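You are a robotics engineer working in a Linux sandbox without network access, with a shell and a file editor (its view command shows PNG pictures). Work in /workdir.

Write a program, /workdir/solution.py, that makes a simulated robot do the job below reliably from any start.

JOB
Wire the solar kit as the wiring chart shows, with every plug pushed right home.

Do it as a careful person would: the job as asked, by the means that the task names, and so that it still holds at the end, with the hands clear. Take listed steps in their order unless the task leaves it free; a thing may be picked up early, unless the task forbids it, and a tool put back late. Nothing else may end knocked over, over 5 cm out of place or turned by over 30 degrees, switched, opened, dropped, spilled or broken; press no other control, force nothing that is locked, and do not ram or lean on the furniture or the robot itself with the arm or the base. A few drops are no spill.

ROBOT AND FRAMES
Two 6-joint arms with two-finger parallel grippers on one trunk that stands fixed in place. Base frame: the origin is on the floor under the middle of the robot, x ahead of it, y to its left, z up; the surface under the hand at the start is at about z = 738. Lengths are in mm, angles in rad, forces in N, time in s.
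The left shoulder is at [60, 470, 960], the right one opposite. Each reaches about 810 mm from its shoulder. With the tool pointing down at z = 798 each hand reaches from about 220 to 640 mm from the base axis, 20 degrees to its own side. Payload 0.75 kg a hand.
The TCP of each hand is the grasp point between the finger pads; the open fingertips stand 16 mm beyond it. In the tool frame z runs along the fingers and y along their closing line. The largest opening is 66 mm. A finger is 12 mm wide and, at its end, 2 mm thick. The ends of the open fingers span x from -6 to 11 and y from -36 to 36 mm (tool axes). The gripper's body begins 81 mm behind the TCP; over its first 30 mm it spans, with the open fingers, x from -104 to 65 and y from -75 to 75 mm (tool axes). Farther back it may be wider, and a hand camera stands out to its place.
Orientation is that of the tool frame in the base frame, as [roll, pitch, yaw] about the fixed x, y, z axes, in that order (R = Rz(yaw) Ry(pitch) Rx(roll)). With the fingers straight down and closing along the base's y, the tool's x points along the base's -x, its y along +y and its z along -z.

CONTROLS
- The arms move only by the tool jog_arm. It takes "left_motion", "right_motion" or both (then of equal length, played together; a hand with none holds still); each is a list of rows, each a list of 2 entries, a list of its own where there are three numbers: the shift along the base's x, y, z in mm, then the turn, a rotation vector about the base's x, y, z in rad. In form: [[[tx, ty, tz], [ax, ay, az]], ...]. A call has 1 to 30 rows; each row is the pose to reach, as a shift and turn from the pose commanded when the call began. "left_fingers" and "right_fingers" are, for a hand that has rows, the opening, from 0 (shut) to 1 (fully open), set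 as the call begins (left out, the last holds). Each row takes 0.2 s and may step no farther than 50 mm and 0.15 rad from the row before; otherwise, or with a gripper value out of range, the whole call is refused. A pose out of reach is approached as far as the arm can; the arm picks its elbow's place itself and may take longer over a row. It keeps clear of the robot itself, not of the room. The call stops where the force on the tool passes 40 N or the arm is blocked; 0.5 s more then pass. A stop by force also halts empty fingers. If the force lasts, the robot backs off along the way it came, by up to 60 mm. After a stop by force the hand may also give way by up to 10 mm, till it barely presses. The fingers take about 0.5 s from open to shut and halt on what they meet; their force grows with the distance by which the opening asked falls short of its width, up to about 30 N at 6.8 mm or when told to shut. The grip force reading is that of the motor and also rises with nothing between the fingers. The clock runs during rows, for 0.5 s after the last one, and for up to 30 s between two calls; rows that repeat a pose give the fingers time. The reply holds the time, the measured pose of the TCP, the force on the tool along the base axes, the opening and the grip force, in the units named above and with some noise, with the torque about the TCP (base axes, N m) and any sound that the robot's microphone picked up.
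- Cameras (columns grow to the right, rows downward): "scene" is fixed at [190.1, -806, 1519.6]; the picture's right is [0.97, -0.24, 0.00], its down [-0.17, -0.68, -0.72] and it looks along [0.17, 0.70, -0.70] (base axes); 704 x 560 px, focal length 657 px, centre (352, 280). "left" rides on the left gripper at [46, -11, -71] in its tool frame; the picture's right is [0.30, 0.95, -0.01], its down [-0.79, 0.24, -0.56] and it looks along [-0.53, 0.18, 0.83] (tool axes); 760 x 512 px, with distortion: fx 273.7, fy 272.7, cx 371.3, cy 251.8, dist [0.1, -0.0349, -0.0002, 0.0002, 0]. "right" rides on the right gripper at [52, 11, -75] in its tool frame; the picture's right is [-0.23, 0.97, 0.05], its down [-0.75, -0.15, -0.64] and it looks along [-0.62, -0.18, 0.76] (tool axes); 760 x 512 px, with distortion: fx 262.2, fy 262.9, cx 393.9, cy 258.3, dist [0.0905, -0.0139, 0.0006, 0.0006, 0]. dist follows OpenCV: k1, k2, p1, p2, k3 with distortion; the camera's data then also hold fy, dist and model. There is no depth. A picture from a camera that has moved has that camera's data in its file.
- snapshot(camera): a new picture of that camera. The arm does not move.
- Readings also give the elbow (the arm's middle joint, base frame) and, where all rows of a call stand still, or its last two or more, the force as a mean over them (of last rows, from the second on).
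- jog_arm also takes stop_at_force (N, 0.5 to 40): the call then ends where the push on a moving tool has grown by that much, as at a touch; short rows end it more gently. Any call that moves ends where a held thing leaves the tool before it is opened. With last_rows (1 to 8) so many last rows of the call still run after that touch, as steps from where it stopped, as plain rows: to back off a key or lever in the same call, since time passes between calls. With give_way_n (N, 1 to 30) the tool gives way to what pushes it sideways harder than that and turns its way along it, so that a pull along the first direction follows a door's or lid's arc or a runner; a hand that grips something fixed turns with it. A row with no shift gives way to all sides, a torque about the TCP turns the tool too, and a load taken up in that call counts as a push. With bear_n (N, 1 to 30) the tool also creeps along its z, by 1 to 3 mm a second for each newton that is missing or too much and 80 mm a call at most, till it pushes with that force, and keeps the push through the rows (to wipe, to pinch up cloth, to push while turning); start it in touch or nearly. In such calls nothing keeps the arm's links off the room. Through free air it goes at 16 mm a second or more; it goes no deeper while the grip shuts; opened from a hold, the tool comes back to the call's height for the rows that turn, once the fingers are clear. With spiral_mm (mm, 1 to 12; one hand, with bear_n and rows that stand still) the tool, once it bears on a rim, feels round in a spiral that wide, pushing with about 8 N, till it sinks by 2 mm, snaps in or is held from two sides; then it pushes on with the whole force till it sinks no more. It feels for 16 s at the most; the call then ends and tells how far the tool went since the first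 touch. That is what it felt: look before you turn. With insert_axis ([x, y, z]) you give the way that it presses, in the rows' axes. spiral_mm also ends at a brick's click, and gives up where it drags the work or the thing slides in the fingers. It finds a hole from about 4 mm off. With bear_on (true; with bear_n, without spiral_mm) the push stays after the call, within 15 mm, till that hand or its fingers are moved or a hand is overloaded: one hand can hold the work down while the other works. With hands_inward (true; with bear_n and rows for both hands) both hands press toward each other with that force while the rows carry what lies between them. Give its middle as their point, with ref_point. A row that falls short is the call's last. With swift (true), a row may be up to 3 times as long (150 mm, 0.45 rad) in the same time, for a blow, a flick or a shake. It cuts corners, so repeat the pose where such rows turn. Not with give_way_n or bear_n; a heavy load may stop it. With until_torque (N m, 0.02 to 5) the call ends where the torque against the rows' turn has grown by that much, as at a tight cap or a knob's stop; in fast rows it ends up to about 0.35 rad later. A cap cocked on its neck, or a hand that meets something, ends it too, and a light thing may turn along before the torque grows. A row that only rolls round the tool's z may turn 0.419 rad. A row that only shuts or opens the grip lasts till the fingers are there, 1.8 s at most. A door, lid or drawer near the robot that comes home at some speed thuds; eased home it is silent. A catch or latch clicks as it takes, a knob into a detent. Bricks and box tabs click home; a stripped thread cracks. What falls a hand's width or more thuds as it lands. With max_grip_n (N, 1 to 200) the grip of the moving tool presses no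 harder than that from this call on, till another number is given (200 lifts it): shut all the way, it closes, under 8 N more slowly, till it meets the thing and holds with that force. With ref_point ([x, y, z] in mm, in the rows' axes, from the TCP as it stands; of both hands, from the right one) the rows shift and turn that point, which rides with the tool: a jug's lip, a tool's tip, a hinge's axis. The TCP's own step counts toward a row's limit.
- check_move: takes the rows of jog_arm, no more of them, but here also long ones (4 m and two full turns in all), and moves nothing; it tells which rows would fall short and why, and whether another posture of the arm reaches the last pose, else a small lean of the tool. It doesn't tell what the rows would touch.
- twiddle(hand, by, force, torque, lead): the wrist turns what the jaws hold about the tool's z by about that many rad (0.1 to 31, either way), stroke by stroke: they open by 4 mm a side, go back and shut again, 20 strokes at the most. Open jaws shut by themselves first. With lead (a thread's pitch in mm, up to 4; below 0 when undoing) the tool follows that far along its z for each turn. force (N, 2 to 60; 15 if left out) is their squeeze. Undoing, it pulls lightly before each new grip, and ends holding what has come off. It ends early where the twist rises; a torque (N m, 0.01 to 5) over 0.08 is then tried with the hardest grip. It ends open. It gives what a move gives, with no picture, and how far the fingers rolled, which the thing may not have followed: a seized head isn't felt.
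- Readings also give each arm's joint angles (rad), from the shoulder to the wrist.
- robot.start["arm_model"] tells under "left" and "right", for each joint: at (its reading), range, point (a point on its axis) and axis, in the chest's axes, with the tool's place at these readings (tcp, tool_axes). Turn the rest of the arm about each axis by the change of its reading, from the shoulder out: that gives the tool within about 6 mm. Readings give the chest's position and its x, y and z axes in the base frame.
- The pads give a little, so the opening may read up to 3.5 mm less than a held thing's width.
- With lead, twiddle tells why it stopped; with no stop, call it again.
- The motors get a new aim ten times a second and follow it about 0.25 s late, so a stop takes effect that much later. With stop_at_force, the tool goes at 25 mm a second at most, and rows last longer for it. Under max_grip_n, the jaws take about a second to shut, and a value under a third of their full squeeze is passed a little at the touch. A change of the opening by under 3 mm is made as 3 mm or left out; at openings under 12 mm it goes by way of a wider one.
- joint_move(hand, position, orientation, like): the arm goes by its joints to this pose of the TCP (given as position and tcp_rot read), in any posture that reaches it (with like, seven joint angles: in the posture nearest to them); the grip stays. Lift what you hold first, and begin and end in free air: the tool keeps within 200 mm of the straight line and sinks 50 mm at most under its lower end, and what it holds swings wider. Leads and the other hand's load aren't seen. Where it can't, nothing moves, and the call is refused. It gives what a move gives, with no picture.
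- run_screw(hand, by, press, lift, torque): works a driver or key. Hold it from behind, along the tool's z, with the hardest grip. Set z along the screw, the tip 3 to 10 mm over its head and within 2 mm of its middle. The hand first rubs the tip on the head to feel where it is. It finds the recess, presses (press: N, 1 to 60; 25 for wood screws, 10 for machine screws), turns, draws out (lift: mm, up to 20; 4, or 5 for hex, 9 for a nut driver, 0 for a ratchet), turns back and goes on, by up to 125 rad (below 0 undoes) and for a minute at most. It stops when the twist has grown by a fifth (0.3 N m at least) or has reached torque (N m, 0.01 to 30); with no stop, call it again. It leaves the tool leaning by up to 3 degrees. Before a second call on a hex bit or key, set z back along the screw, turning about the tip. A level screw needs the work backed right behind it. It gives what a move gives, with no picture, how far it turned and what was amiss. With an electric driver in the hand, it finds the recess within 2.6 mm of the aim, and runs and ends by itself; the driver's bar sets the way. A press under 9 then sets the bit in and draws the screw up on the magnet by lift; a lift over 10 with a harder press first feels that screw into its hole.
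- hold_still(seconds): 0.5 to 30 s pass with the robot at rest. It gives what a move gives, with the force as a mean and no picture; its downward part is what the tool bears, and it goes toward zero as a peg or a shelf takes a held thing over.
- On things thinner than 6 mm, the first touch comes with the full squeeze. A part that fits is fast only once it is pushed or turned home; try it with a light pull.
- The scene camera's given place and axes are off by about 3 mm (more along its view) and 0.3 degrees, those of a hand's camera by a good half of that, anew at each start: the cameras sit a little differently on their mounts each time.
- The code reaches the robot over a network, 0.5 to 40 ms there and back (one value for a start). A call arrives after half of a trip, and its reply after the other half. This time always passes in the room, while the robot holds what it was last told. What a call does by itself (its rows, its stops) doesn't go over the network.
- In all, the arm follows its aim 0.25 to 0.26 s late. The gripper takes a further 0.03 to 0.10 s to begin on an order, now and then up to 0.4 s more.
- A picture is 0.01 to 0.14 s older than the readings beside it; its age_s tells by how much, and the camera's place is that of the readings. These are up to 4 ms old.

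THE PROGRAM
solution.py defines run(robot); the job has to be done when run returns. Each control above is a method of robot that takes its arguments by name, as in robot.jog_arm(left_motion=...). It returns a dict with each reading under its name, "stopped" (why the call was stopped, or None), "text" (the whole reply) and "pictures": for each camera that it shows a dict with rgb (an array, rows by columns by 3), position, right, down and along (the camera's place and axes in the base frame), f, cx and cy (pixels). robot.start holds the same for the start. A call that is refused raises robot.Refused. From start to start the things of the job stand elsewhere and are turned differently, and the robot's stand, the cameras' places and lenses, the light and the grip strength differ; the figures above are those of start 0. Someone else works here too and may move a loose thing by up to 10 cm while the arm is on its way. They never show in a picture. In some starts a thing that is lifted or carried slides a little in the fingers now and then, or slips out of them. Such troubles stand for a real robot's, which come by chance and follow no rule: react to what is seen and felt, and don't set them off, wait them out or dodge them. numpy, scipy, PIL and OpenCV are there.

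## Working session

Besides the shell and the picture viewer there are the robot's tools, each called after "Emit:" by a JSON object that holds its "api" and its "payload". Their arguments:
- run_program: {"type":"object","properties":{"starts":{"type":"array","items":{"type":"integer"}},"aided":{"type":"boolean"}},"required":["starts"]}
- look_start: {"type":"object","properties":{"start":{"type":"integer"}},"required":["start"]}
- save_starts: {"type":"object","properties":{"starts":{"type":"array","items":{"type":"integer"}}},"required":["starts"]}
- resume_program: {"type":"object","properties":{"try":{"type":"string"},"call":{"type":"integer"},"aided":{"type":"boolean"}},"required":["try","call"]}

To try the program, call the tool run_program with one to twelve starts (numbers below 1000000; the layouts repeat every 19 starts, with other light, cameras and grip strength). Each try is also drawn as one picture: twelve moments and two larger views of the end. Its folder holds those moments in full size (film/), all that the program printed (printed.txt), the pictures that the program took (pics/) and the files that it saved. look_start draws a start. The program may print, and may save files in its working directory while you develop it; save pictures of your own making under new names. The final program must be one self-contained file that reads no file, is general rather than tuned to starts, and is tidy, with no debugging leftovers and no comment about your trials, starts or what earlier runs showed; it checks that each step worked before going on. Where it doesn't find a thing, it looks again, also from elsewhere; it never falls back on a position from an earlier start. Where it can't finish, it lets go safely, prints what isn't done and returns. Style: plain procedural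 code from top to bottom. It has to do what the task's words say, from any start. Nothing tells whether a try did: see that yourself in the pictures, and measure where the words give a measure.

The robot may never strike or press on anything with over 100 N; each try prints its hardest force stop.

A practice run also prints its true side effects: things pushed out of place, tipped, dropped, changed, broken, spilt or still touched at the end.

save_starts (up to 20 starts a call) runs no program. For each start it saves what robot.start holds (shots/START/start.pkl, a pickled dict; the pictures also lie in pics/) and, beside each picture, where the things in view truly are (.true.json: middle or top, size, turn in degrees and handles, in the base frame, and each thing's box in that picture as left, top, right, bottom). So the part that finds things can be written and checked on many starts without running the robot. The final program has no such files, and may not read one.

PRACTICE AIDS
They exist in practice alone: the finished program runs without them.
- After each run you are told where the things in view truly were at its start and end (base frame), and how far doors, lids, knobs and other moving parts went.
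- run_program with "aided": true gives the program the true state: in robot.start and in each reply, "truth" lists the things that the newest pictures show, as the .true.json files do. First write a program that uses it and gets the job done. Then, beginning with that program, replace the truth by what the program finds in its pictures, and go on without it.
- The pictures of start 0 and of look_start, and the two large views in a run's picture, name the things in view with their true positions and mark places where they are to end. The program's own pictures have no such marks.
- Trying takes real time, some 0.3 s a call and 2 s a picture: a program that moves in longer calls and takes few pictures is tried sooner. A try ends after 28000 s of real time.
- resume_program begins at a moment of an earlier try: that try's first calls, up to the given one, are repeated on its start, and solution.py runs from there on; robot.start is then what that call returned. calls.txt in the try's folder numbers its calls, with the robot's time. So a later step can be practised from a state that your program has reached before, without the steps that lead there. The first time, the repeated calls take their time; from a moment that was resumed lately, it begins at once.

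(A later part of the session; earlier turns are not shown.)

```bash
cd /workdir && cat dev/parts/20_survey.py dev/parts/30_plugs.py
```

```text
# ---------------------------------------------------------------- pictures

def camera_read(picture):
    axes = np.array([picture['right'], picture['down'], picture['along']]).T
    return frame(Rotation.from_matrix(axes).as_matrix(), picture['position'])


def look(hand):
    """A picture from a hand's camera, taken once the arm has come to rest."""
    time.sleep(0.25)
    picture = state['robot'].snapshot(camera=hand)['pictures'][hand]
    view = {'hand': hand, 'rgb': np.ascontiguousarray(picture['rgb']), 'joints': joints_now(hand),
            'read': camera_read(picture) @ inverse(state['camera'][hand]), 'width': state['now'][hand + '_width'],
            'focal': np.array([picture['f'], picture.get('fy', picture['f'])]),
            'centre': np.array([picture['cx'], picture['cy']]) - 0.5,
            'dist': np.array(picture.get('dist', np.zeros(5)), float)}
    place_view(view)
    return view


def place_view(view):
    hand = view['hand']
    error = state['error'][hand]
    view['tool'] = state['work'] @ corrected(hand, view['joints'], view['read'], error)
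    view['pose'] = view['tool'] @ state['camera'][hand] @ nudge(error[15:])


def project(view, points):
    """The pixels of points in the work frame; those behind or far beside the camera land outside the picture."""
    local = apply(inverse(view['pose']), points)
    depth = np.maximum(local[..., 2], np.maximum(length(local[..., :2]) / 1.9, 1e-6))
    x, y = local[..., 0] / depth, local[..., 1] / depth
    k1, k2, p1, p2, k3 = view['dist']
    r = x * x + y * y
    bulge = (1 + r * (k1 + r * (k2 + r * k3))) * np.where(depth > local[..., 2], 3, 1)
    flat = np.stack([x * bulge + 2 * p1 * x * y + p2 * (r + 2 * x * x), y * bulge + p1 * (r + 2 * y * y) + 2 * p2 * x * y], -1)
    return flat * view['focal'] + view['centre']


def undistort(view, pixels):
    flat = ((np.reshape(pixels, (-1, 2)) - view['centre']) / view['focal'])[:, None]
    if not len(flat):
        return np.zeros((0, 2))
    return cv2.undistortPointsIter(flat, np.eye(3), view['dist'], None, None, (3, 30, 1e-7))[:, 0]


def sight_lines(view, pixels):
    flat = undistort(view, pixels)
    return unit(np.c_[flat, np.ones(len(flat))]) @ view['pose'][:3, :3].T


def crossing(eyes, lines):
    """The point nearest to some lines of sight, and how well they fix it."""
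    across = np.eye(3) - lines[:, :, None] * lines[:, None]
    total = across.sum(0)
    return np.linalg.solve(total + 1e-9 * np.eye(3), np.einsum('nij,nj->i', across, eyes)), np.linalg.eigvalsh(total)[0]


# ---------------------------------------------------------------- calibrating the arms

def link_features(views):
    """Matches features between all pictures. Gives the picture, the place and the track of each sighting."""
    for i, a in enumerate(views):
        if 'links' in a:
            continue
        grey = cv2.cvtColor(a['rgb'], cv2.COLOR_RGB2GRAY)
        keys, marks = cv2.SIFT_create(2000, contrastThreshold=0.012).detectAndCompute(grey, None)
        a['pixels'] = np.array([key.pt for key in keys]) - 0.25
        a['flat'] = undistort(a, a['pixels'])
        a['marks'] = np.sqrt(marks / marks.sum(1, keepdims=True))
        a['links'] = []
        for j, b in enumerate(views[:i]):
            likeness = a['marks'] @ b['marks'].T
            best, closest = likeness.argmax(1), likeness.max(1)
            mutual = closest >= likeness.max(0)[best]
            likeness[np.arange(len(best)), best] = 0
            mine = np.flatnonzero(mutual & (1 - closest < 0.6 * (1 - likeness.max(1))) & (length(a['pixels'] - b['pixels'][best]) > 4))
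            if len(mine) >= 15:
                _, fits = cv2.findEssentialMat(a['flat'][mine], b['flat'][best[mine]], np.eye(3), cv2.RANSAC, 0.99, 0.004, 40)
                if fits is not None and fits.sum() >= 15:
                    mine = mine[fits.ravel() > 0]
                    a['links'].append((j, mine, best[mine]))
    first = np.cumsum([0] + [len(view['flat']) for view in views])
    ends = np.hstack([[first[i] + mine, first[j] + theirs] for i, a in enumerate(views) for j, mine, theirs in a['links']])
    _, track = connected_components(sparse.coo_matrix((np.ones(ends.shape[1]), ends), (first[-1],) * 2), False)
    keep = np.bincount(track)[track] >= 3
    owner = np.repeat(np.arange(len(views)), np.diff(first))
    return owner[keep], np.vstack([view['flat'] for view in views])[keep], track[keep]


def triangulate(poses, owner, flat, track):
    """Gives the points of the sound tracks, and for each sighting the number of its point or -1."""
    lines = np.einsum('nij,nj->ni', poses[owner, :3, :3], unit(np.c_[flat, np.ones(len(flat))]))
    eyes = poses[owner, :3, 3]
    points, number = [], np.full(len(track), -1)
    for name in np.unique(track):
        mine = np.flatnonzero(track == name)
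        point, firmness = crossing(eyes[mine], lines[mine])
        far = length(point - eyes[mine])
        if (firmness > 0.015 and 40 < far.min() and far.max() < 2000 and len(set(owner[mine])) == len(mine)
                and length(unit(point - eyes[mine]) - lines[mine]).max() < 0.15):
            number[mine] = len(points)
            points.append(point)
    return np.array(points), number


def calibrate(views):
    """Fits both arms' errors so that all pictures agree (a bundle adjustment). Gives the points seen."""
    def camera_pose(view, error):
        return corrected(view['hand'], view['joints'], view['read'], error) @ state['camera'][view['hand']] @ nudge(error[15:])

    def all_poses():
        poses = np.array([camera_pose(view, errors[arm]) for view, arm in zip(views, arms)])
        poses[:, :3, :3] = Rotation.from_rotvec(rests[:, :3]).as_matrix() @ poses[:, :3, :3]
        poses[:, :3, 3] += rests[:, 3:]
        return poses

    def blocks(values, columns, count):
        shape = (values.shape[1] * len(values), values.shape[2] * count)
        return sparse.bsr_matrix((values, columns, np.arange(len(values) + 1)), shape=shape).tocsr()

    size = len(ERROR_SPREAD)
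    arms = [list(SIDE).index(view['hand']) for view in views]
    unknown = np.r_[state['error']['left'], state['error']['right'], np.zeros(6 * len(views))]
    errors, rests = unknown[:2 * size].reshape(2, size), unknown[2 * size:].reshape(-1, 6)
    prior = (0.5 / np.r_[ERROR_SPREAD, ERROR_SPREAD, ([0.0012] * 3 + [0.3] * 3) * len(views)]) ** 2
    owner, flat, track = link_features(views)
    points, number = triangulate(all_poses(), owner, flat, track)
    owner, flat, number = owner[number >= 0], flat[number >= 0], number[number >= 0]
    focal = np.array([view['focal'][0] for view in views])[owner, None]
    chain = np.c_[np.zeros((6 * len(views), 2 * size)), np.eye(6 * len(views))]
    for step in range(24):
        if step % 8 == 0:
            for i, (view, arm) in enumerate(zip(views, arms)):
                here = camera_pose(view, errors[arm])
                slopes = [gap(camera_pose(view, errors[arm] + tiny), here) for tiny in 1e-5 * np.eye(size)]
                chain[6 * i:6 * i + 6, arm * size:(arm + 1) * size] = 1e5 * np.array(slopes).T
        poses = all_poses()[owner]
        offset = points[number] - poses[:, :3, 3]
        local = np.einsum('nji,nj->ni', poses[:, :3, :3], offset)
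        depth = np.maximum(local[:, 2:], 20)
        miss = (local[:, :2] / depth - flat) * focal
        weight = (1 + (length(miss) / max(0.7, 20 * 0.7 ** step)) ** 2)[:, None] ** -0.5
        axes = poses[:, :3, :3].transpose(0, 2, 1)
        slope = (axes[:, :2] - (local[:, :2] / depth)[:, :, None] * axes[:, 2:]) * (weight * focal / depth)[:, :, None]
        by_pose = blocks(np.concatenate([np.cross(slope, offset[:, None]), -slope], 2), owner, len(views))
        by_point = blocks(slope, number, len(points))
        firmness = np.tile(1e-5 * np.eye(3), (len(points), 1, 1))
        np.add.at(firmness, number, slope.transpose(0, 2, 1) @ slope)
        slack = blocks(np.linalg.inv(firmness), np.arange(len(points)), len(points))
        coupling, rest = by_pose.T @ by_point, (miss * weight).ravel()
        normal = chain.T @ (by_pose.T @ by_pose - coupling @ slack @ coupling.T).toarray() @ chain + np.diag(prior)
        pull = chain.T @ (by_pose.T @ rest - coupling @ (slack @ (by_point.T @ rest))) + prior * unknown
        change = -np.linalg.solve(normal, pull)
        unknown += change
        points -= (slack @ (by_point.T @ rest + coupling.T @ (chain @ change))).reshape(-1, 3)
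    state['error'] = {hand: errors[arm].copy() for arm, hand in enumerate(SIDE)}
    for view in views:
        place_view(view)
    sound = np.bincount(number, length(miss) < 1) >= np.maximum(3, 0.75 * np.bincount(number))
    return apply(state['work'], points[sound])


# ---------------------------------------------------------------- finding the table and the sockets

def find_rings(view):
    """The pixels of the pale rings with a dark middle that mark the sockets."""
    grey = cv2.resize(view['rgb'].min(2), None, fx=3, fy=3, interpolation=cv2.INTER_CUBIC)
    grey = cv2.GaussianBlur(grey, (0, 0), 1.2)
    hits = []
    for level in np.geomspace(30, 240, 26):
        outlines, family = cv2.findContours((grey > level).astype(np.uint8), cv2.RETR_CCOMP, cv2.CHAIN_APPROX_NONE)
        for outline, (_, _, child, parent) in zip(outlines, family[0] if outlines else []):
            if parent >= 0 or child < 0 or family[0][child][0] >= 0 or not 50 < len(outline) < 900:
                continue
            ring, hole = cv2.moments(outline), cv2.moments(outlines[child])
            if 0.07 * ring['m00'] < hole['m00'] < 0.4 * ring['m00'] and ring['m00'] > 0.93 * cv2.contourArea(cv2.convexHull(outline)):
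                middle, inner = (np.array([m['m10'], m['m01']]) / m['m00'] for m in (ring, hole))
                if length(middle - inner) < 0.06 * ring['m00'] ** 0.5:
                    hits.append(np.r_[(middle - 1) / 3, ring['m00'] / 9])
    hits, rings = np.reshape(hits, (-1, 3)), []
    while len(hits):
        same = length(hits[:, :2] - hits[0, :2]) < 2.5
        if same.sum() >= 2:
            rings.append(np.median(hits[same], 0))
        hits = hits[~same]
    return np.reshape(rings, (-1, 3))


def level_on_table(points, views):
    """Moves the work frame so that the table's top is at z = 0."""
    base = apply(inverse(state['work']), points)
    points = points[(abs(points[:, 2]) < 40) & (base[:, 0] > 220) & (base[:, 0] < 800) & (abs(base[:, 1]) < 750)]
    terms = np.c_[points[:, :2], np.ones(len(points))]
    plane = np.array([0, 0, max(points[:, 2], key=lambda z: np.sum(abs(points[:, 2] - z) < 3))])
    for spread in (4, 3, 2, 2, 1.5, 1.5, 1, 1, 1):
        weight = 1 / (1 + ((terms @ plane - points[:, 2]) / spread) ** 2)
        plane = np.linalg.lstsq(terms * weight[:, None], points[:, 2] * weight, rcond=None)[0]
    move_work_frame(nudge([plane[1], -plane[0], 0, 0, 0, plane[2]]), views)


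def move_work_frame(new, views):
    state['work'] = inverse(new) @ state['work']
    for view in views:
        place_view(view)


def find_sockets(views):
    """The rings that several pictures show in one row above the table, from left to right."""
    for view in views:
        if 'rings' not in view:
            view['rings'] = find_rings(view)
    eyes = np.array([view['pose'][:3, 3] for view in views for _ in view['rings']]).reshape(-1, 3)
    lines = np.vstack([sight_lines(view, view['rings'][:, :2]) for view in views])
    found = []
    for i, j in zip(*np.triu_indices(len(eyes), 1)):
        point, firmness = crossing(eyes[[i, j]], lines[[i, j]])
        if firmness > 0.01 and abs(point[2] - SOCKET_HEIGHT) < 8:
            agree = length(np.cross(point - eyes, lines)) < 1.0 + 0.003 * length(point - eyes)
            if agree[i] and agree[j]:
                found.append((agree.sum(), crossing(eyes[agree], lines[agree])[0], agree))
    points, used = [], np.zeros(len(eyes), bool)
    for _, point, agree in sorted(found, key=lambda item: -item[0]):
        if (agree & ~used).sum() >= 2 and all(length(point - other) > 25 for other in points):
            points.append(point)
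            used |= agree
    points = np.reshape(points, (-1, 3))
    rows = [points[length(np.cross(points - a, unit(b - a))) < 6] for i, a in enumerate(points) for b in points[:i]]
    row = max(rows, key=len, default=points)
    return row[np.argsort(-row[:, 1])]


def update_map(views):
    """Calibrates, and lays the work frame on the table with its y along the sockets and its x into them."""
    level_on_table(calibrate(views), views)
    row = find_sockets(views)
    if len(row) >= 3:
        slope, start = np.polyfit(row[:, 1], row[:, 0], 1)
        new = shift(start) @ turn('z', -np.arctan(slope))
        move_work_frame(new, views)
        row = apply(inverse(new), row)
    return row


# ---------------------------------------------------------------- finding the plugs

def in_sight(view, points):
    """Tells which points are in the picture, and neither behind a finger nor on the table behind a plug that is in."""
    tool = inverse(view['tool'])
    eye = apply(tool, view['pose'][:3, 3])
    line = apply(tool, points) - eye
    near = eye + line * ((eye[0] + 0.31 * eye[2] - 12) / np.maximum(-line[..., 0] - 0.31 * line[..., 2], 1e-6))[..., None]
    far = eye + line * ((eye[0] - 0.2 * eye[2] + 5) / np.maximum(-line[..., 0] + 0.2 * line[..., 2], 1e-6))[..., None]
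    clear = (near[..., 2] > 22) & (far[..., 2] > 22) | (np.maximum(abs(near[..., 1]), abs(far[..., 1])) < view['width'] / 2 - 2.5)
    eye = view['pose'][:3, 3]
    level = eye + (points - eye) * (eye[2] - SOCKET_HEIGHT) / np.maximum(eye[2] - points[..., 2:], 1)
    under = (points[..., 2] < 20) & (abs(level[..., 0] + 18) < 26)
    for socket in state['plugged']:
        clear &= ~under | (abs(level[..., 1] - state['sockets'][socket, 1]) > 12)
    pixels = project(view, points)
    return clear & (pixels > 1).all(-1) & (pixels < np.array(view['rgb'].shape[1::-1]) - 2).all(-1)


def sample(view, points):
    pixels = project(view, points).astype(np.float32)
    return cv2.remap(view['rgb'], pixels, None, cv2.INTER_LINEAR, borderMode=cv2.BORDER_REPLICATE)


def colour_shares(rgb, wood):
    """How much each pixel looks like each lead, judged against the table round it, or like glare on any of them."""
    red, green, blue = np.moveaxis(np.log((rgb + np.float32(8)) / (wood + np.float32(8))), -1, 0)
    warm, cool = red - green, blue - (red + green) / 2
    blown = np.maximum(ramp(rgb[..., :2].mean(-1, np.float32), 232, 248), ramp(np.float32(wood[..., 0]), 210, 235))
    return {'yellow': ramp(0.3 * green - cool, 0.1, 0.33) * ramp(warm, 0.25, 0.1) * ramp(green, -0.5, -0.1),
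            'white': ramp(blue, 0.15, 0.45) * ramp(cool, 0.04, 0.16) * ramp(red, -0.15, 0) * ramp(warm, 0.05, -0.03) * (1 - blown),
            'blue': ramp(cool, 0.2, 0.5) * ramp(red, 0.2, -0.1) * ramp(blue, -0.3, 0.1) * ramp(warm, -0.1, -0.25),
            'red': ramp(warm, 0.1, 0.28) * ramp(red, -0.4, -0.05),
            'glare': ramp(blue, 0.1, 0.35) * ramp(cool, 0.02, 0.12) * ramp(rgb[..., 2].astype(np.float32), 130, 180) * blown}


def bare_wood(rgb):
    """A map of the table without the leads: the medians of its brightness and of its tint round each cell."""
    tint = np.clip(128 + 100 * np.log((rgb + 8.0) / (rgb[..., 1:2] + 8.0)), 0, 255).round().astype(np.uint8)
    return np.float32((cv2.medianBlur(rgb, 31)[..., 1:2] + 8.0) * np.exp((cv2.medianBlur(tint, 37) - 128.0) / 100) - 8)


def table_maps(views, middle, size):
    """Maps of the leads' colours on the table, from all these pictures, with the place of each cell."""
    x, y = (np.arange(-half, half, CELL) + centre for centre, half in zip(middle, np.divide(size, 2)))
    grid = np.dstack(np.broadcast_arrays(x[:, None], y, PLUG_HALF_HEIGHT))
    maps, total = {}, 1e-12
    for view in views:
        rgb = sample(view, grid)
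        wood = bare_wood(rgb)
        wood[x > -25] = wood[np.argmax(x > -25)]
        weight = in_sight(view, grid) * view['pose'][2, 3] ** 2 / length(grid - view['pose'][:3, 3]) ** 4
        maps = {colour: maps.get(colour, 0) + weight * share for colour, share in colour_shares(rgb, wood).items()}
        total = total + weight
    return grid, {colour: (shares / total).astype(np.float32) for colour, shares in maps.items()}


def plug_stencil(colour, yaw):
    """Weights that add up to 1 over a plug's body and boot, and count against what lies round them."""
    x, y = CELL * np.mgrid[-24:25, -24:25]
    along, across = x * np.cos(yaw) + y * np.sin(yaw), abs(y * np.cos(yaw) - x * np.sin(yaw))
    outside = np.maximum(abs(along) - 16, across - PLUG_WIDTH[colour] / 2)
    boot = (along < -16) & (along > -32) & (across < 3)
    around = (outside > 2.5) & (outside < 8) & ((along > -16) | (across > 5.5))
    ahead = (along > 20) & (along < 33) & (across < 3)
    flank = (outside < 0) & (across > 2.5)
    parts = (outside < 0, 0.25), (flank, 0.5), (boot, 0.25), (around, -0.9), (ahead, -0.15)
    return sum(weight * part / part.sum() for part, weight in parts).astype(np.float32)


def plug_guesses(grid, shares, colour, count):
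    """The likeliest poses of plugs on a map. What is as thin as a cable counts half."""
    shares = (shares + cv2.morphologyEx(shares, cv2.MORPH_OPEN, cv2.getStructuringElement(cv2.MORPH_ELLIPSE, (7, 7)))) / 2
    yaws = np.radians(np.arange(-180, 180, 12))
    scores = np.array([cv2.filter2D(shares, -1, plug_stencil(colour, yaw), borderType=cv2.BORDER_CONSTANT) for yaw in yaws])
    best, guesses = scores.max(0), []
    for _ in range(count):
        cell = np.unravel_index(best.argmax(), best.shape)
        if best[cell] > 0.1:
            guesses.append(frame(None, grid[cell]) @ turn('z', yaws[scores[:, cell[0], cell[1]].argmax()]))
            local = apply(inverse(guesses[-1]), grid)
            best[(abs(local[..., 0]) < 28) & (abs(local[..., 1]) < 11)] = 0
    return guesses


def plug_parts(colour, eye, roll):
    """Points whose hulls are a plug's body, boot, pin and its top or bottom. Its x runs to the pin and its z is up."""
    angles = np.arange(16) * np.pi / 8
    circle = np.c_[0 * angles, np.cos(angles), np.sin(angles)]
    ball = np.vstack([circle * np.cos(rise) + [np.sin(rise), 0, 0] for rise in np.arange(-4, 5) * np.pi / 8])
    corners = np.mgrid[-1:2:2, -1:2:2, -1:2:2].reshape(3, -1).T
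    body = (corners[:, None] * (13, PLUG_WIDTH[colour] / 2 - 2, PLUG_HALF_HEIGHT - 2) + 2 * ball).reshape(-1, 3)
    boot = np.r_[3.85 * circle - [15, 0, 0], 2.9 * circle - [25, 0, 0]]
    pin = np.vstack([circle * (0, 5.7 if colour == 'red' else 2, 2) + [x, 0, 0] for x in (15, PIN_TIP)])
    height = apply(turn('x', round(roll / (np.pi / 2)) * np.pi / 2), body)[:, 2] * np.sign(eye[2])
    return [apply(turn('x', roll), part) for part in (body, boot, pin, body[height > height.max() - 0.6])]


def plug_outline(colour, eye, roll):
    """Points on the edges that a camera sees of a plug, their outward directions, and which are on its silhouette."""
    ahead = unit(-eye)
    across = unit(np.cross(ahead, [0.01, 0, 1]))
    axes = np.array([across, np.cross(ahead, across)])
    hulls, points, normals, owners = [], [], [], []
    for number, part in enumerate(plug_parts(colour, eye, roll)):
        flat = (part @ axes.T * (length(eye) / ((part - eye) @ ahead))[:, None]).astype(np.float32)
        order = cv2.convexHull(flat, returnPoints=False).ravel()
        order = np.r_[order, order[0]]
        run = np.r_[0, np.cumsum(length(np.diff(flat[order], axis=0)))]
        edge = np.array([np.interp(np.arange(0, run[-1], 2), run, part[order, i]) for i in range(3)]).T
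        hulls.append(flat[order])
        points.extend(edge)
        normals.extend(unit(np.cross(np.roll(edge, -1, 0) - np.roll(edge, 1, 0), edge - eye)))
        owners.extend([number] * len(edge))
    points, normals, owners = np.array(points), np.array(normals), np.array(owners)
    flat = points @ axes.T * (length(eye) / ((points - eye) @ ahead))[:, None]
    body, boot, pin = (np.array([cv2.pointPolygonTest(hull, tuple(point), True) for point in flat]) for hull in hulls[:3])
    outer = (owners == 0) & (boot < 0) | (owners == 1) & (body < 0) & (abs(normals[:, 0]) < 0.9 * length(ahead[1:]))
    inner = ((owners == 3) & (body > 1.5) | (owners == 2) & (body < -1) | (owners == 1) & (body > 0) & (eye[0] < 0))
    return points[outer | inner], normals[outer | inner], outer[outer | inner]


def edge_scores(view, colour, wood, outline, poses):
    """How well a plug in each of these poses lies on the edges in a picture, from 0 to 1."""
    points, normals, outer = outline
    width = max(0.7, 1.3 * length(poses[0, :3, 3] - view['pose'][:3, 3]) / view['focal'][0])
    inside, outside = (sample(view, (points + side * width * normals) @ poses[:, :3, :3].transpose(0, 2, 1) + poses[:, None, :3, 3])
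                       for side in (-1, 1))
    step = np.log((inside + np.float32(12)) / (outside + np.float32(12)))
    contrast = np.tanh(length(step - 0.7 * step.mean(-1, keepdims=True)) / 0.25)
    shares = colour_shares(np.array([inside, outside]), wood)
    hue = np.minimum(shares[colour] + shares['glare'], 1)
    return 0.5 * contrast + 0.5 * outer * (hue[0] - hue[1])


def wood_colour(view, pose):
    """The colour of the table round a plug."""
    angles, radii = np.meshgrid(np.arange(40) * np.pi / 20, (25, 35, 45))
    ring = np.dstack([np.minimum(pose[0, 3] + radii * np.cos(angles), -5), pose[1, 3] + radii * np.sin(angles), 0 * angles])
    bare = in_sight(view, ring)
    return np.median(sample(view, ring)[bare] if bare.any() else view['rgb'][0], 0)


def plug_colours(views, pose):
    """How much of a plug shows each colour. Its sides count the most, as its top may glare."""
    a, b = np.mgrid[-0.75:0.75:7j, -0.5:0.5:3j].reshape(2, -1)
    one = np.ones_like(a)
    faces = np.array([np.c_[a, b, one], np.c_[a, one, b], np.c_[a, -one, b], np.c_[one, a, b], np.c_[-one, a, b]])
    faces = apply(pose, faces * (15, 6.5, PLUG_HALF_HEIGHT))
    areas = np.array([(0, 0, 0.05), (0, 0.9, 0), (0, -0.9, 0), (0.4, 0, 0), (-0.4, 0, 0)])
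    eyes = apply(inverse(pose), [view['pose'][:3, 3] for view in views])
    weights = np.array([0.001 + in_sight(view, faces) for view in views]) * (np.maximum(eyes @ areas.T, 0) / length(eyes)[:, None] ** 3)[..., None]
    red, green, blue = np.moveaxis(np.log([sample(view, faces) + 8.0 for view in views]), -1, 0)
    shares = {'blue': ramp(blue - red, 0.2, 0.4), 'red': ramp(red - green, 0.38, 0.58),
              'yellow': ramp(green - blue, 0.35, 0.75) * ramp(red - green, 0.55, 0.35),
              'white': ramp(green - blue, 0.4, 0.25) * ramp(red - green, 0.42, 0.28) * ramp(blue - red, 0.3, 0.15)}
    return {colour: np.average(share, weights=weights) for colour, share in shares.items()}


def fit_plug(views, colour, pose, freedom, roll=0.0):
    """Lays a plug's outline on the pictures. The freedom is the likely turn and shift, in its own axes."""
    chance = np.random.default_rng(0)
    sights = []
    for view in views:
        outline = plug_outline(colour, apply(inverse(pose), view['pose'][:3, 3]), roll)
        seen = in_sight(view, apply(pose, outline[0])) | (freedom == IN_HAND)
        if seen.mean() > 0.7:
            weight = seen / np.sum(seen * (0.5 + 0.5 * outline[2])) / length(pose[:3, 3] - view['pose'][:3, 3])
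            sights.append((view, wood_colour(view, pose), outline, weight))
    if not sights:
        return 0, pose
    total = sum(weight @ (0.5 + 0.5 * outline[2]) for _, _, outline, weight in sights)
    steps = chance.normal(size=(500, 6))
    for _ in range(7):
        poses = np.tile(np.eye(4), (len(steps), 1, 1))
        poses[:, :3, :3], poses[:, :3, 3] = Rotation.from_rotvec(steps[:, :3] * freedom[:3]).as_matrix(), steps[:, 3:] * freedom[3:]
        poses = pose @ poses
        scores = sum(edge_scores(view, colour, wood, outline, poses) @ weight for view, wood, outline, weight in sights) / total
        best = np.argsort(0.002 * (steps ** 2) @ np.greater(freedom, 0) - scores)[:15]
        steps = np.r_[steps[best], np.repeat(steps[best], 10, 0) + chance.normal(size=(150, 6)) * (0.03 + 0.5 * steps[best].std(0))]
    return scores[best[0]], poses[best[0]]


def loose_ends(colour):
    return len(set(LEADS[colour]) - state['plugged'])


def find_plugs(views, table, colour, least, known=()):
    """The poses of a lead's loose plugs that have at least this score, the surest first."""
    grid, maps = table
    shares = maps[colour] + (1 if colour == 'white' else 0.7) * maps['glare']
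    fits, plugs = [], []
    for number, guess in enumerate(list(known) + plug_guesses(grid, shares, colour, 16)):
        if (number < 6 or not fits) and clearance(apply(guess, [(0, 0, 0), (15, 0, 0)])) > 0:
            ways = [(fit_plug(views, colour, guess @ turn('z', flip) @ shift(z=2.1 * roll), ON_TABLE, roll), 0.01 * flip + 0.013 * roll)
                    for flip in (0, np.pi) for roll in {0, np.pi / 2 * (colour == 'red')}]
            score, pose = max(ways, key=lambda way: way[0][0] - way[1])[0]
            pose[2, 3] = PLUG_HALF_HEIGHT
            dbg('guess', colour, guess, [w[0][0] for w in ways], plug_colours(views, pose), pose)
            unmoved = any(length(pose[:3, 3] - other[:3, 3]) < 6 for other in known)
            if score > least - 0.1 * unmoved and plug_colours(views, pose)[colour] > (0.35 if unmoved else 0.75 if colour == 'white' else 0.6) * least:
                fits.append((score, pose))
    for _, pose in sorted(fits, key=lambda fit: -fit[0]):
        if not any((abs(apply(inverse(other), pose[:3, 3])[:2]) < (28, 9)).all() for other in plugs):
            plugs.append(pose)
    return plugs[:loose_ends(colour)]
```

```bash
cd /workdir && cat dev/parts/40_plan.py dev/parts/60_run.py
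```

```text
# ---------------------------------------------------------------- choosing the next step

def grip(tilt, along=BODY, spin=0.0):
    """The tool's pose in a plug's axes, with the pads that far along it and the fingertips just off the table."""
    sin, cos = np.sin(np.radians(tilt)), np.cos(np.radians(tilt))
    height = 16 * cos + max(7 * sin, -2 * sin) + 0.8 - PLUG_HALF_HEIGHT
    return shift(along) @ turn('z', spin) @ tool_at((2.5 - height * sin) / cos, 0, height, 0, tilt)


def squared(spin):
    """The turn of the pads against a plug once they have shut on it."""
    return np.pi * round(spin / np.pi)


def above(tool):
    return shift(z=25) @ tool @ shift(z=-42)


def way_down(hand, tool):
    return posture(hand, above(tool), tool)


def at_socket(socket, depth, y=0.0, z=0.0):
    """The pose of a plug whose tip is that deep in a socket, and that far beside its middle."""
    return frame(None, state['sockets'][socket] + (depth - PIN_TIP, y, z))


def way_in(hand, socket, tool):
    return posture(hand, at_socket(socket, -30, 0, 25) @ tool, at_socket(socket, SOCKET_DEPTH) @ tool)


def read_map(grid, shares, points):
    return ndimage.map_coordinates(shares, np.moveaxis(points[..., :2] - grid[0, 0, :2], -1, 0) / CELL, order=1)


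def clutter(table, points):
    """How much of any lead lies at these points."""
    return read_map(table[0], sum(table[1].values()), points)


def other_leads(table, colour, points):
    """How much of the other leads' cables lies at these points."""
    shares = sum(shares for name, shares in table[1].items() if name not in (colour, 'glare'))
    return read_map(table[0], ramp(cv2.morphologyEx(shares, cv2.MORPH_TOPHAT, np.ones((8, 8))), 0.5, 0.9), points)


def patch(behind, ahead, right, left):
    """Points all over a level rectangle."""
    return np.mgrid[behind:ahead:17j, right:left:17j, 0:1].reshape(3, -1).T


def crowded(table, colour, plug, along):
    """Tells whether another lead runs over this part of a plug or close beside it, where the fingers would catch it."""
    half = PLUG_WIDTH[colour] / 2
    beside = patch(along - 13, along + 19, half + 2 if along == BODY else 0, half + 9)
    return any(other_leads(table, colour, apply(plug, beside * (1, side, 1))).mean() > 0.125 for side in (1, -1))


def finger_room(table, colour, plug, along, spin):
    """Where the fingers meet the least beside a plug: how much, how far along it, and how far to its two sides."""
    half = (PLUG_WIDTH[colour] / 2 if along == BODY else 4) / abs(np.cos(spin)) + 9 * abs(np.tan(spin))
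    x, y = np.meshgrid(np.arange(-8, 9, 2), half + np.arange(13))
    options = []
    for ahead in (-5, 0, 4):
        pads = plug @ shift(along + ahead) @ turn('z', spin)
        besides = [clutter(table, apply(pads, np.dstack([x, side * y, 0 * x]))).mean(1) for side in (1, -1)]
        left, right = (min((beside[2:room + 5].sum() / 4 + 0.04 * (7 - room), room) for room in range(2, 8)) for beside in besides)
        options.append((left[0] + right[0] + 0.02 * abs(ahead), along + ahead, half + left[1], half + right[1]))
    return min(options)


def grips(plug):
    """The ways to take a plug, the best first: the hand, its tilt, the pads' place along the plug and their turn."""
    return [(hand, tilt, along, spin) for along, spin in HOLDS for tilt in TILTS for hand in SIDE
            if way_down(hand, plug @ grip(tilt, along, spin)) is not None]


def next_socket(colour):
    return next((socket for socket in LEADS[colour] if socket not in state['plugged']), None)


def entries(socket):
    """The hands and tilts that can put a plug into this socket, the best first. A straight wrist is unsteady."""
    ways = [(hand, tilt, way_in(hand, socket, grip(tilt))) for tilt in TILTS for hand in SIDE if tilt >= 20]
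    costs = {(hand, tilt): abs(tilt - 44) - SIDE[hand] * state['sockets'][socket, 1] / 50 + 20 * ramp(abs(joints[4]), 0.42, 0.17)
             for hand, tilt, joints in ways if joints is not None}
    if not costs:
        raise RuntimeError(f'the {SOCKET_NAMES[socket]} socket is out of reach')
    return sorted(costs, key=costs.get)


def drag(colour, others, places):
    """How far a lead is too short between these places and its other end. A plugged end counts tenfold."""
    ends = [(plug[:2, 3], 1) for plug in others] + [(at_socket(socket, 0)[:2, 3], 10) for socket in LEADS[colour] if socket in state['plugged']]
    return sum(weight * np.maximum(length(places[..., :2] - end) - LEAD_SPAN, 0) for end, weight in ends)


def tries(plug):
    return sum(length(place - plug[:3, 3]) < 15 for place in state['tried'])


def bare_spots(table, step, goal, room=28):
    """Poses for a plug on the table: first those that have room, are near the goal, point ahead and don't drag the lead."""
    places = np.array([(x, y, yaw) for x in range(-240, -90, 20) for y in range(-440, 441, 20) for yaw in (0, -0.4, 0.4, -1, 1, -1.6, 1.6)])
    spots = np.array([shift(x, y, PLUG_HALF_HEIGHT) @ turn('z', yaw) for x, y, yaw in places])
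    taken = clutter(table, patch(-room - 8, room + 12, -room, room) @ spots[:, :3, :3].transpose(0, 2, 1) + spots[:, None, :3, 3]).mean(1)
    cramped = ramp(apply(inverse(state['work']), spots[:, :3, 3])[:, 0], 335, 235)
    costs = (30 * taken + 8 * cramped + abs(places[:, :2] - goal) @ (0.005, 0.01) + abs(places[:, 2])
             + drag(step['colour'], step['others'], places) / 200 + 0.1 * state['chance'].random(len(spots)))
    return spots[np.argsort(costs)[:600]]


def choose_spot(table, step, choices, goal):
    """Adds to a step one of these grips and a bare spot near the goal, if it can be, one to plug it in from."""
    takers = entries(next_socket(step['colour']))[:6]
    choices = list({(hand, tilt, squared(spin)): (hand, tilt, along, spin) for hand, tilt, along, spin in choices[::-1]}.values())[::-1]
    spots = bare_spots(table, step, goal)
    # A plug that is let go swings toward its lead, so the best spots are those where it can also be taken when turned.
    for count, yaws in ((200, (0.5, -0.5)), (600, (0,)), (600, ())):
        for spot in spots[:count]:
            if all(any(way_down(hand, spot @ grip(tilt, BODY, yaw)) is not None for hand, tilt in takers) for yaw in yaws):
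                for hand, tilt, along, spin in choices:
                    if way_down(hand, spot @ grip(tilt, along, squared(spin))) is not None:
                        return dict(step, grip=(hand, tilt, along, spin), spot=spot)
    return None


def choose_step(table, plugs, colour):
    """The best next step with a lead: a plug and a grip, and a spot on the way if that grip can't plug it in."""
    socket, steps = next_socket(colour), []
    mouth = state['sockets'][socket]
    ways = entries(socket)
    for plug in plugs:
        step, choices = {'colour': colour, 'plug': plug, 'others': [other for other in plugs if other is not plug]}, grips(plug)
        covered = other_leads(table, colour, apply(plug, patch(-20, 30, -16, 16))).mean()
        cost = 1.5 * tries(plug) + abs(plug[1, 3] - mouth[1]) / 400 + 8 * covered
        room = {spin: 0.5 * finger_room(table, colour, plug, along, spin)[0] + abs(spin) for along, spin in HOLDS[:3]}
        for rank, (hand, tilt) in enumerate(ways):
            steps += [(cost + room[spin] + 0.02 * rank, dict(step, grip=(hand, tilt, BODY, spin))) for spin in room if (hand, tilt, BODY, spin) in choices]
        steps.append((cost + room[0] + 1.5, dict(step, choices=choices)))
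    for _, step in sorted(steps, key=lambda item: item[0]):
        if 'choices' in step:
            step = choose_spot(table, step, step.pop('choices'), (-150, (mouth[1] + step['plug'][1, 3]) / 2))
        if step:
            dbg('STEP', {'': plugs}, {k: v for k, v in step.items() if k not in ('others', 'choices')})
            return step
    dbg('STEP', {'': plugs}, {})
    return None


def cable_holds(table, colour, end):
    """Goes through the places where a lead lies with nothing beside it, from the one nearest to its end.

    Gives for each the pose that a plug would have just ahead of it, and the grips that reach it."""
    grid, maps = table
    x, y = CELL * np.mgrid[-15:16, -15:16]
    yaws, scores = np.radians(np.arange(-90, 90, 15)), []
    for yaw in yaws:
        along, across = abs(x * np.cos(yaw) + y * np.sin(yaw)), abs(y * np.cos(yaw) - x * np.sin(yaw))
        on, beside = (along < 10) & (across < 1.6), (along < 15) & (across > 5.5) & (across < 18)
        scores.append(cv2.filter2D(maps[colour], -1, on / on.sum()) - 3 * cv2.filter2D(sum(maps.values()), -1, beside / beside.sum()))
    best, yaw = np.max(scores, 0), yaws[np.argmax(scores, 0)]
    free = (best > 0.45) & (best == ndimage.maximum_filter(best, 5))
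    for place, angle in sorted(zip(grid[free], yaw[free]), key=lambda item: length(item[0] - end)):
        plug = min((frame(None, place) @ turn('z', angle + flip) @ shift(-CABLE) for flip in (0, np.pi)), key=lambda pose: length(pose[:3, 3] - end))
        yield plug, [(hand, tilt, CABLE, spin) for tilt in sorted(TILTS, key=abs) for spin in (0, np.pi) for hand in SIDE
                     if way_down(hand, plug @ grip(tilt, CABLE, spin)) is not None]


def choose_tow(table, step):
    """A step that takes a lead by its cable, to draw its plug back to a bare spot. None if there is none."""
    for plug, choices in cable_holds(table, step['colour'], apply(step['plug'], (BOOT, 0, 0))):
        if choices and length(gap(plug, step['plug'])[3:]) < 80:
            return choose_spot(table, dict(step, plug=plug), choices, apply(step['plug'], (-80, 0, 0))[:2])
    return None


def choose_haul(table, colour):
    """A step that draws a lead in by its cable, for when no plug of it can be seen or reached. None if there is none."""
    goal = state['sockets'][next((socket for socket in LEADS[colour] if socket in state['plugged']), LEADS[colour][1])] - (70, 0, 0)
    for plug, choices in cable_holds(table, colour, (-700, state['chance'].normal(-0.5 * goal[1], 100), 0)):
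        way = unit((goal - apply(plug, (CABLE, 0, 0)))[:2])
        for spot in (shift(*far * way) @ plug for far in (150, 110, 70)):
            for choice in choices:
                if way_down(choice[0], spot @ grip(*choice[1:])) is not None:
                    return {'colour': colour, 'plug': plug, 'others': [], 'grip': choice, 'spot': spot}
    return None
# ---------------------------------------------------------------- the job

def visit(hand, pose, bend=1):
    """Takes a picture from this pose. Gives a list with that view, or an empty one if the hand can't get there."""
    return [look(hand)] if try_travel(hand, pose, bend) else []


def survey():
    """Looks round with both hands, calibrates the arms and finds the sockets. Tells whether all were found."""
    views = []
    for hand in SIDE:
        views += visit(hand, station(hand, 310, 480, 270, 0, 5))
    for hand in SIDE:
        for pose in ((320, 330, 260, 0, 10), (320, 180, 250, -25, 5), (330, 40, 250, 0, 10), (350, 30, 160, -30, 35),
                     (340, 150, 160, 15, 35), (330, 330, 170, -40, 25), (320, 450, 200, 10, 10)):
            views += visit(hand, station(hand, *pose))
    update_map(views)
    for attempt in range(3):
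        for hand in SIDE:
            for x, y, z, yaw, tilt, bend in ((-110, 240, 110, -30, 30, 1), (-110, 30, 90, 0, 40, 1), (-110, 130, 90, 10, 45, 1),
                                             (-100, 150, 90, -10, 45, -1), (-100, 280, 90, 0, 50, -1), (-100, 420, 100, 0, 50, -1),
                                             (-215, 380, 270, 0, 3, 1)):
                views += visit(hand, station(hand, x, y + 45 * attempt, z + 10 * attempt, yaw, tilt), bend)
        row = update_map(views)
        dbg('row', row[:, 0], np.diff(row[:, 1]), row[:, 2])
        if len(row) == len(SOCKET_NAMES):
            middle = shift(y=row[:, 1].mean())
            move_work_frame(middle, views)
            state['sockets'] = apply(inverse(middle), row)
            return True
    return False


def scan_table(colour):
    """Looks the table over, from further places while no plug of this lead shows. Gives its maps and the plugs."""
    views, hand = state['close views'][-3:], busy_hand()
    for number, (x, z, tilt) in enumerate(((-215, 270, 3), (-160, 240, 18), (-235, 250, -10), (-190, 200, 5))):
        for arm, y in ((hand, 60), (hand, 380), (OTHER[hand], 380)):
            views += visit(arm, station(arm, x, y + 15 * state['doubt'] * state['chance'].random(), z, 0, tilt))
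        table = table_maps(views, (-170, 0), (380, 1140))
        plugs = find_plugs(views, table, colour, 0.7 - 0.035 * number - 0.06 * state['doubt'])
        if plugs and (number or len(plugs) == loose_ends(colour) and not state['doubt']):
            break
    return table, plugs


def check_sockets():
    """Looks at the sockets from near by. Strikes off the empty ones, and gives the plugs that are not right home."""
    views, short = [], []
    for hand in SIDE:
        park(OTHER[hand])
        views += visit(hand, station(hand, -100, 40, 140, 0, 28)) + visit(hand, tool_at(-100, 330 * SIDE[hand], 140, 0, 28))
    park(hand)
    rings = [find_rings(view)[:, :2] for view in views]
    for colour, sockets in LEADS.items():
        for socket in sockets:
            home = at_socket(socket, SOCKET_DEPTH)
            score, plug = fit_plug(views, colour, home, IN_SOCKET)
            empty = any((length(ring - project(view, state['sockets'][socket])) < 4).any() for view, ring in zip(views, rings))
            dbg('check', socket, score, gap(plug, home)[3:], empty)
            if empty:
                state['plugged'].discard(socket)
            elif score > 0.5 and (socket not in state['plugged'] or plug[0, 3] < home[0, 3] - 2.3):
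                short.append((colour, socket, plug))
    state['heard'].discard('pop')
    return short


def run(robot):
    state.clear()
    state.update({'robot': robot, 'now': robot.start, 'work': shift(z=-738), 'error': dict.fromkeys(SIDE, NO_ERROR), 'push': 0, 'holding': False, 'wide': False,
                  'plugged': set(), 'tried': [], 'heard': set(), 'close views': [], 'doubt': 0, 'chance': np.random.default_rng(0)})
    state['aim'] = {hand: joints_now(hand) for hand in SIDE}
    state['camera'] = {hand: inverse(pose_read(hand)) @ camera_read(robot.start['pictures'][hand]) for hand in SIDE}
    if not survey():
        print('Not done: the sockets were not found.')
        return
    wire()


def wire():
    pressed = []
    for _ in range(36):
        checkpoint()
        table = step = None
        try:
            if len(state['plugged']) == len(SOCKET_NAMES) or 'pop' in state['heard'] or state['doubt'] in (1, 4):
                short = [item for item in check_sockets() if pressed.count(item[1]) < 2]
                if short:
                    pressed.append(short[0][1])
                    state['plugged'].discard(short[0][1])
                    press_again(*short[0])
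                    continue
            colour = next((colour for colour in LEADS if next_socket(colour) is not None), None)
            if colour is None or state['doubt'] > 5:
                break
            table, plugs = scan_table(colour)
            step, near = choose_step(table, plugs, colour), table
            if step and state['doubt'] != 4:
                step, near = look_closely(table, step)
            elif state['doubt']:
                step = choose_haul(table, colour)
            if not step:
                raise RuntimeError(f'no {colour} plug to take')
            hold = pick_up(near, step)
            state['doubt'] = 0
            if 'spot' in step:
                move_plug(table, step)
            elif not plug_in(table, step, hold):
                lay_down(table, step)
        except (RuntimeError, state['robot'].Refused) as trouble:
            print(f'Trying again: {trouble}')
            state['doubt'] += 1
            recover(table, step)
    for hand in SIDE:
        park(hand)
    missing = [name for socket, name in enumerate(SOCKET_NAMES) if socket not in state['plugged']]
    print('Not done: no plug is home in ' + ', '.join(missing) if missing else 'All eight plugs are home.')
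```

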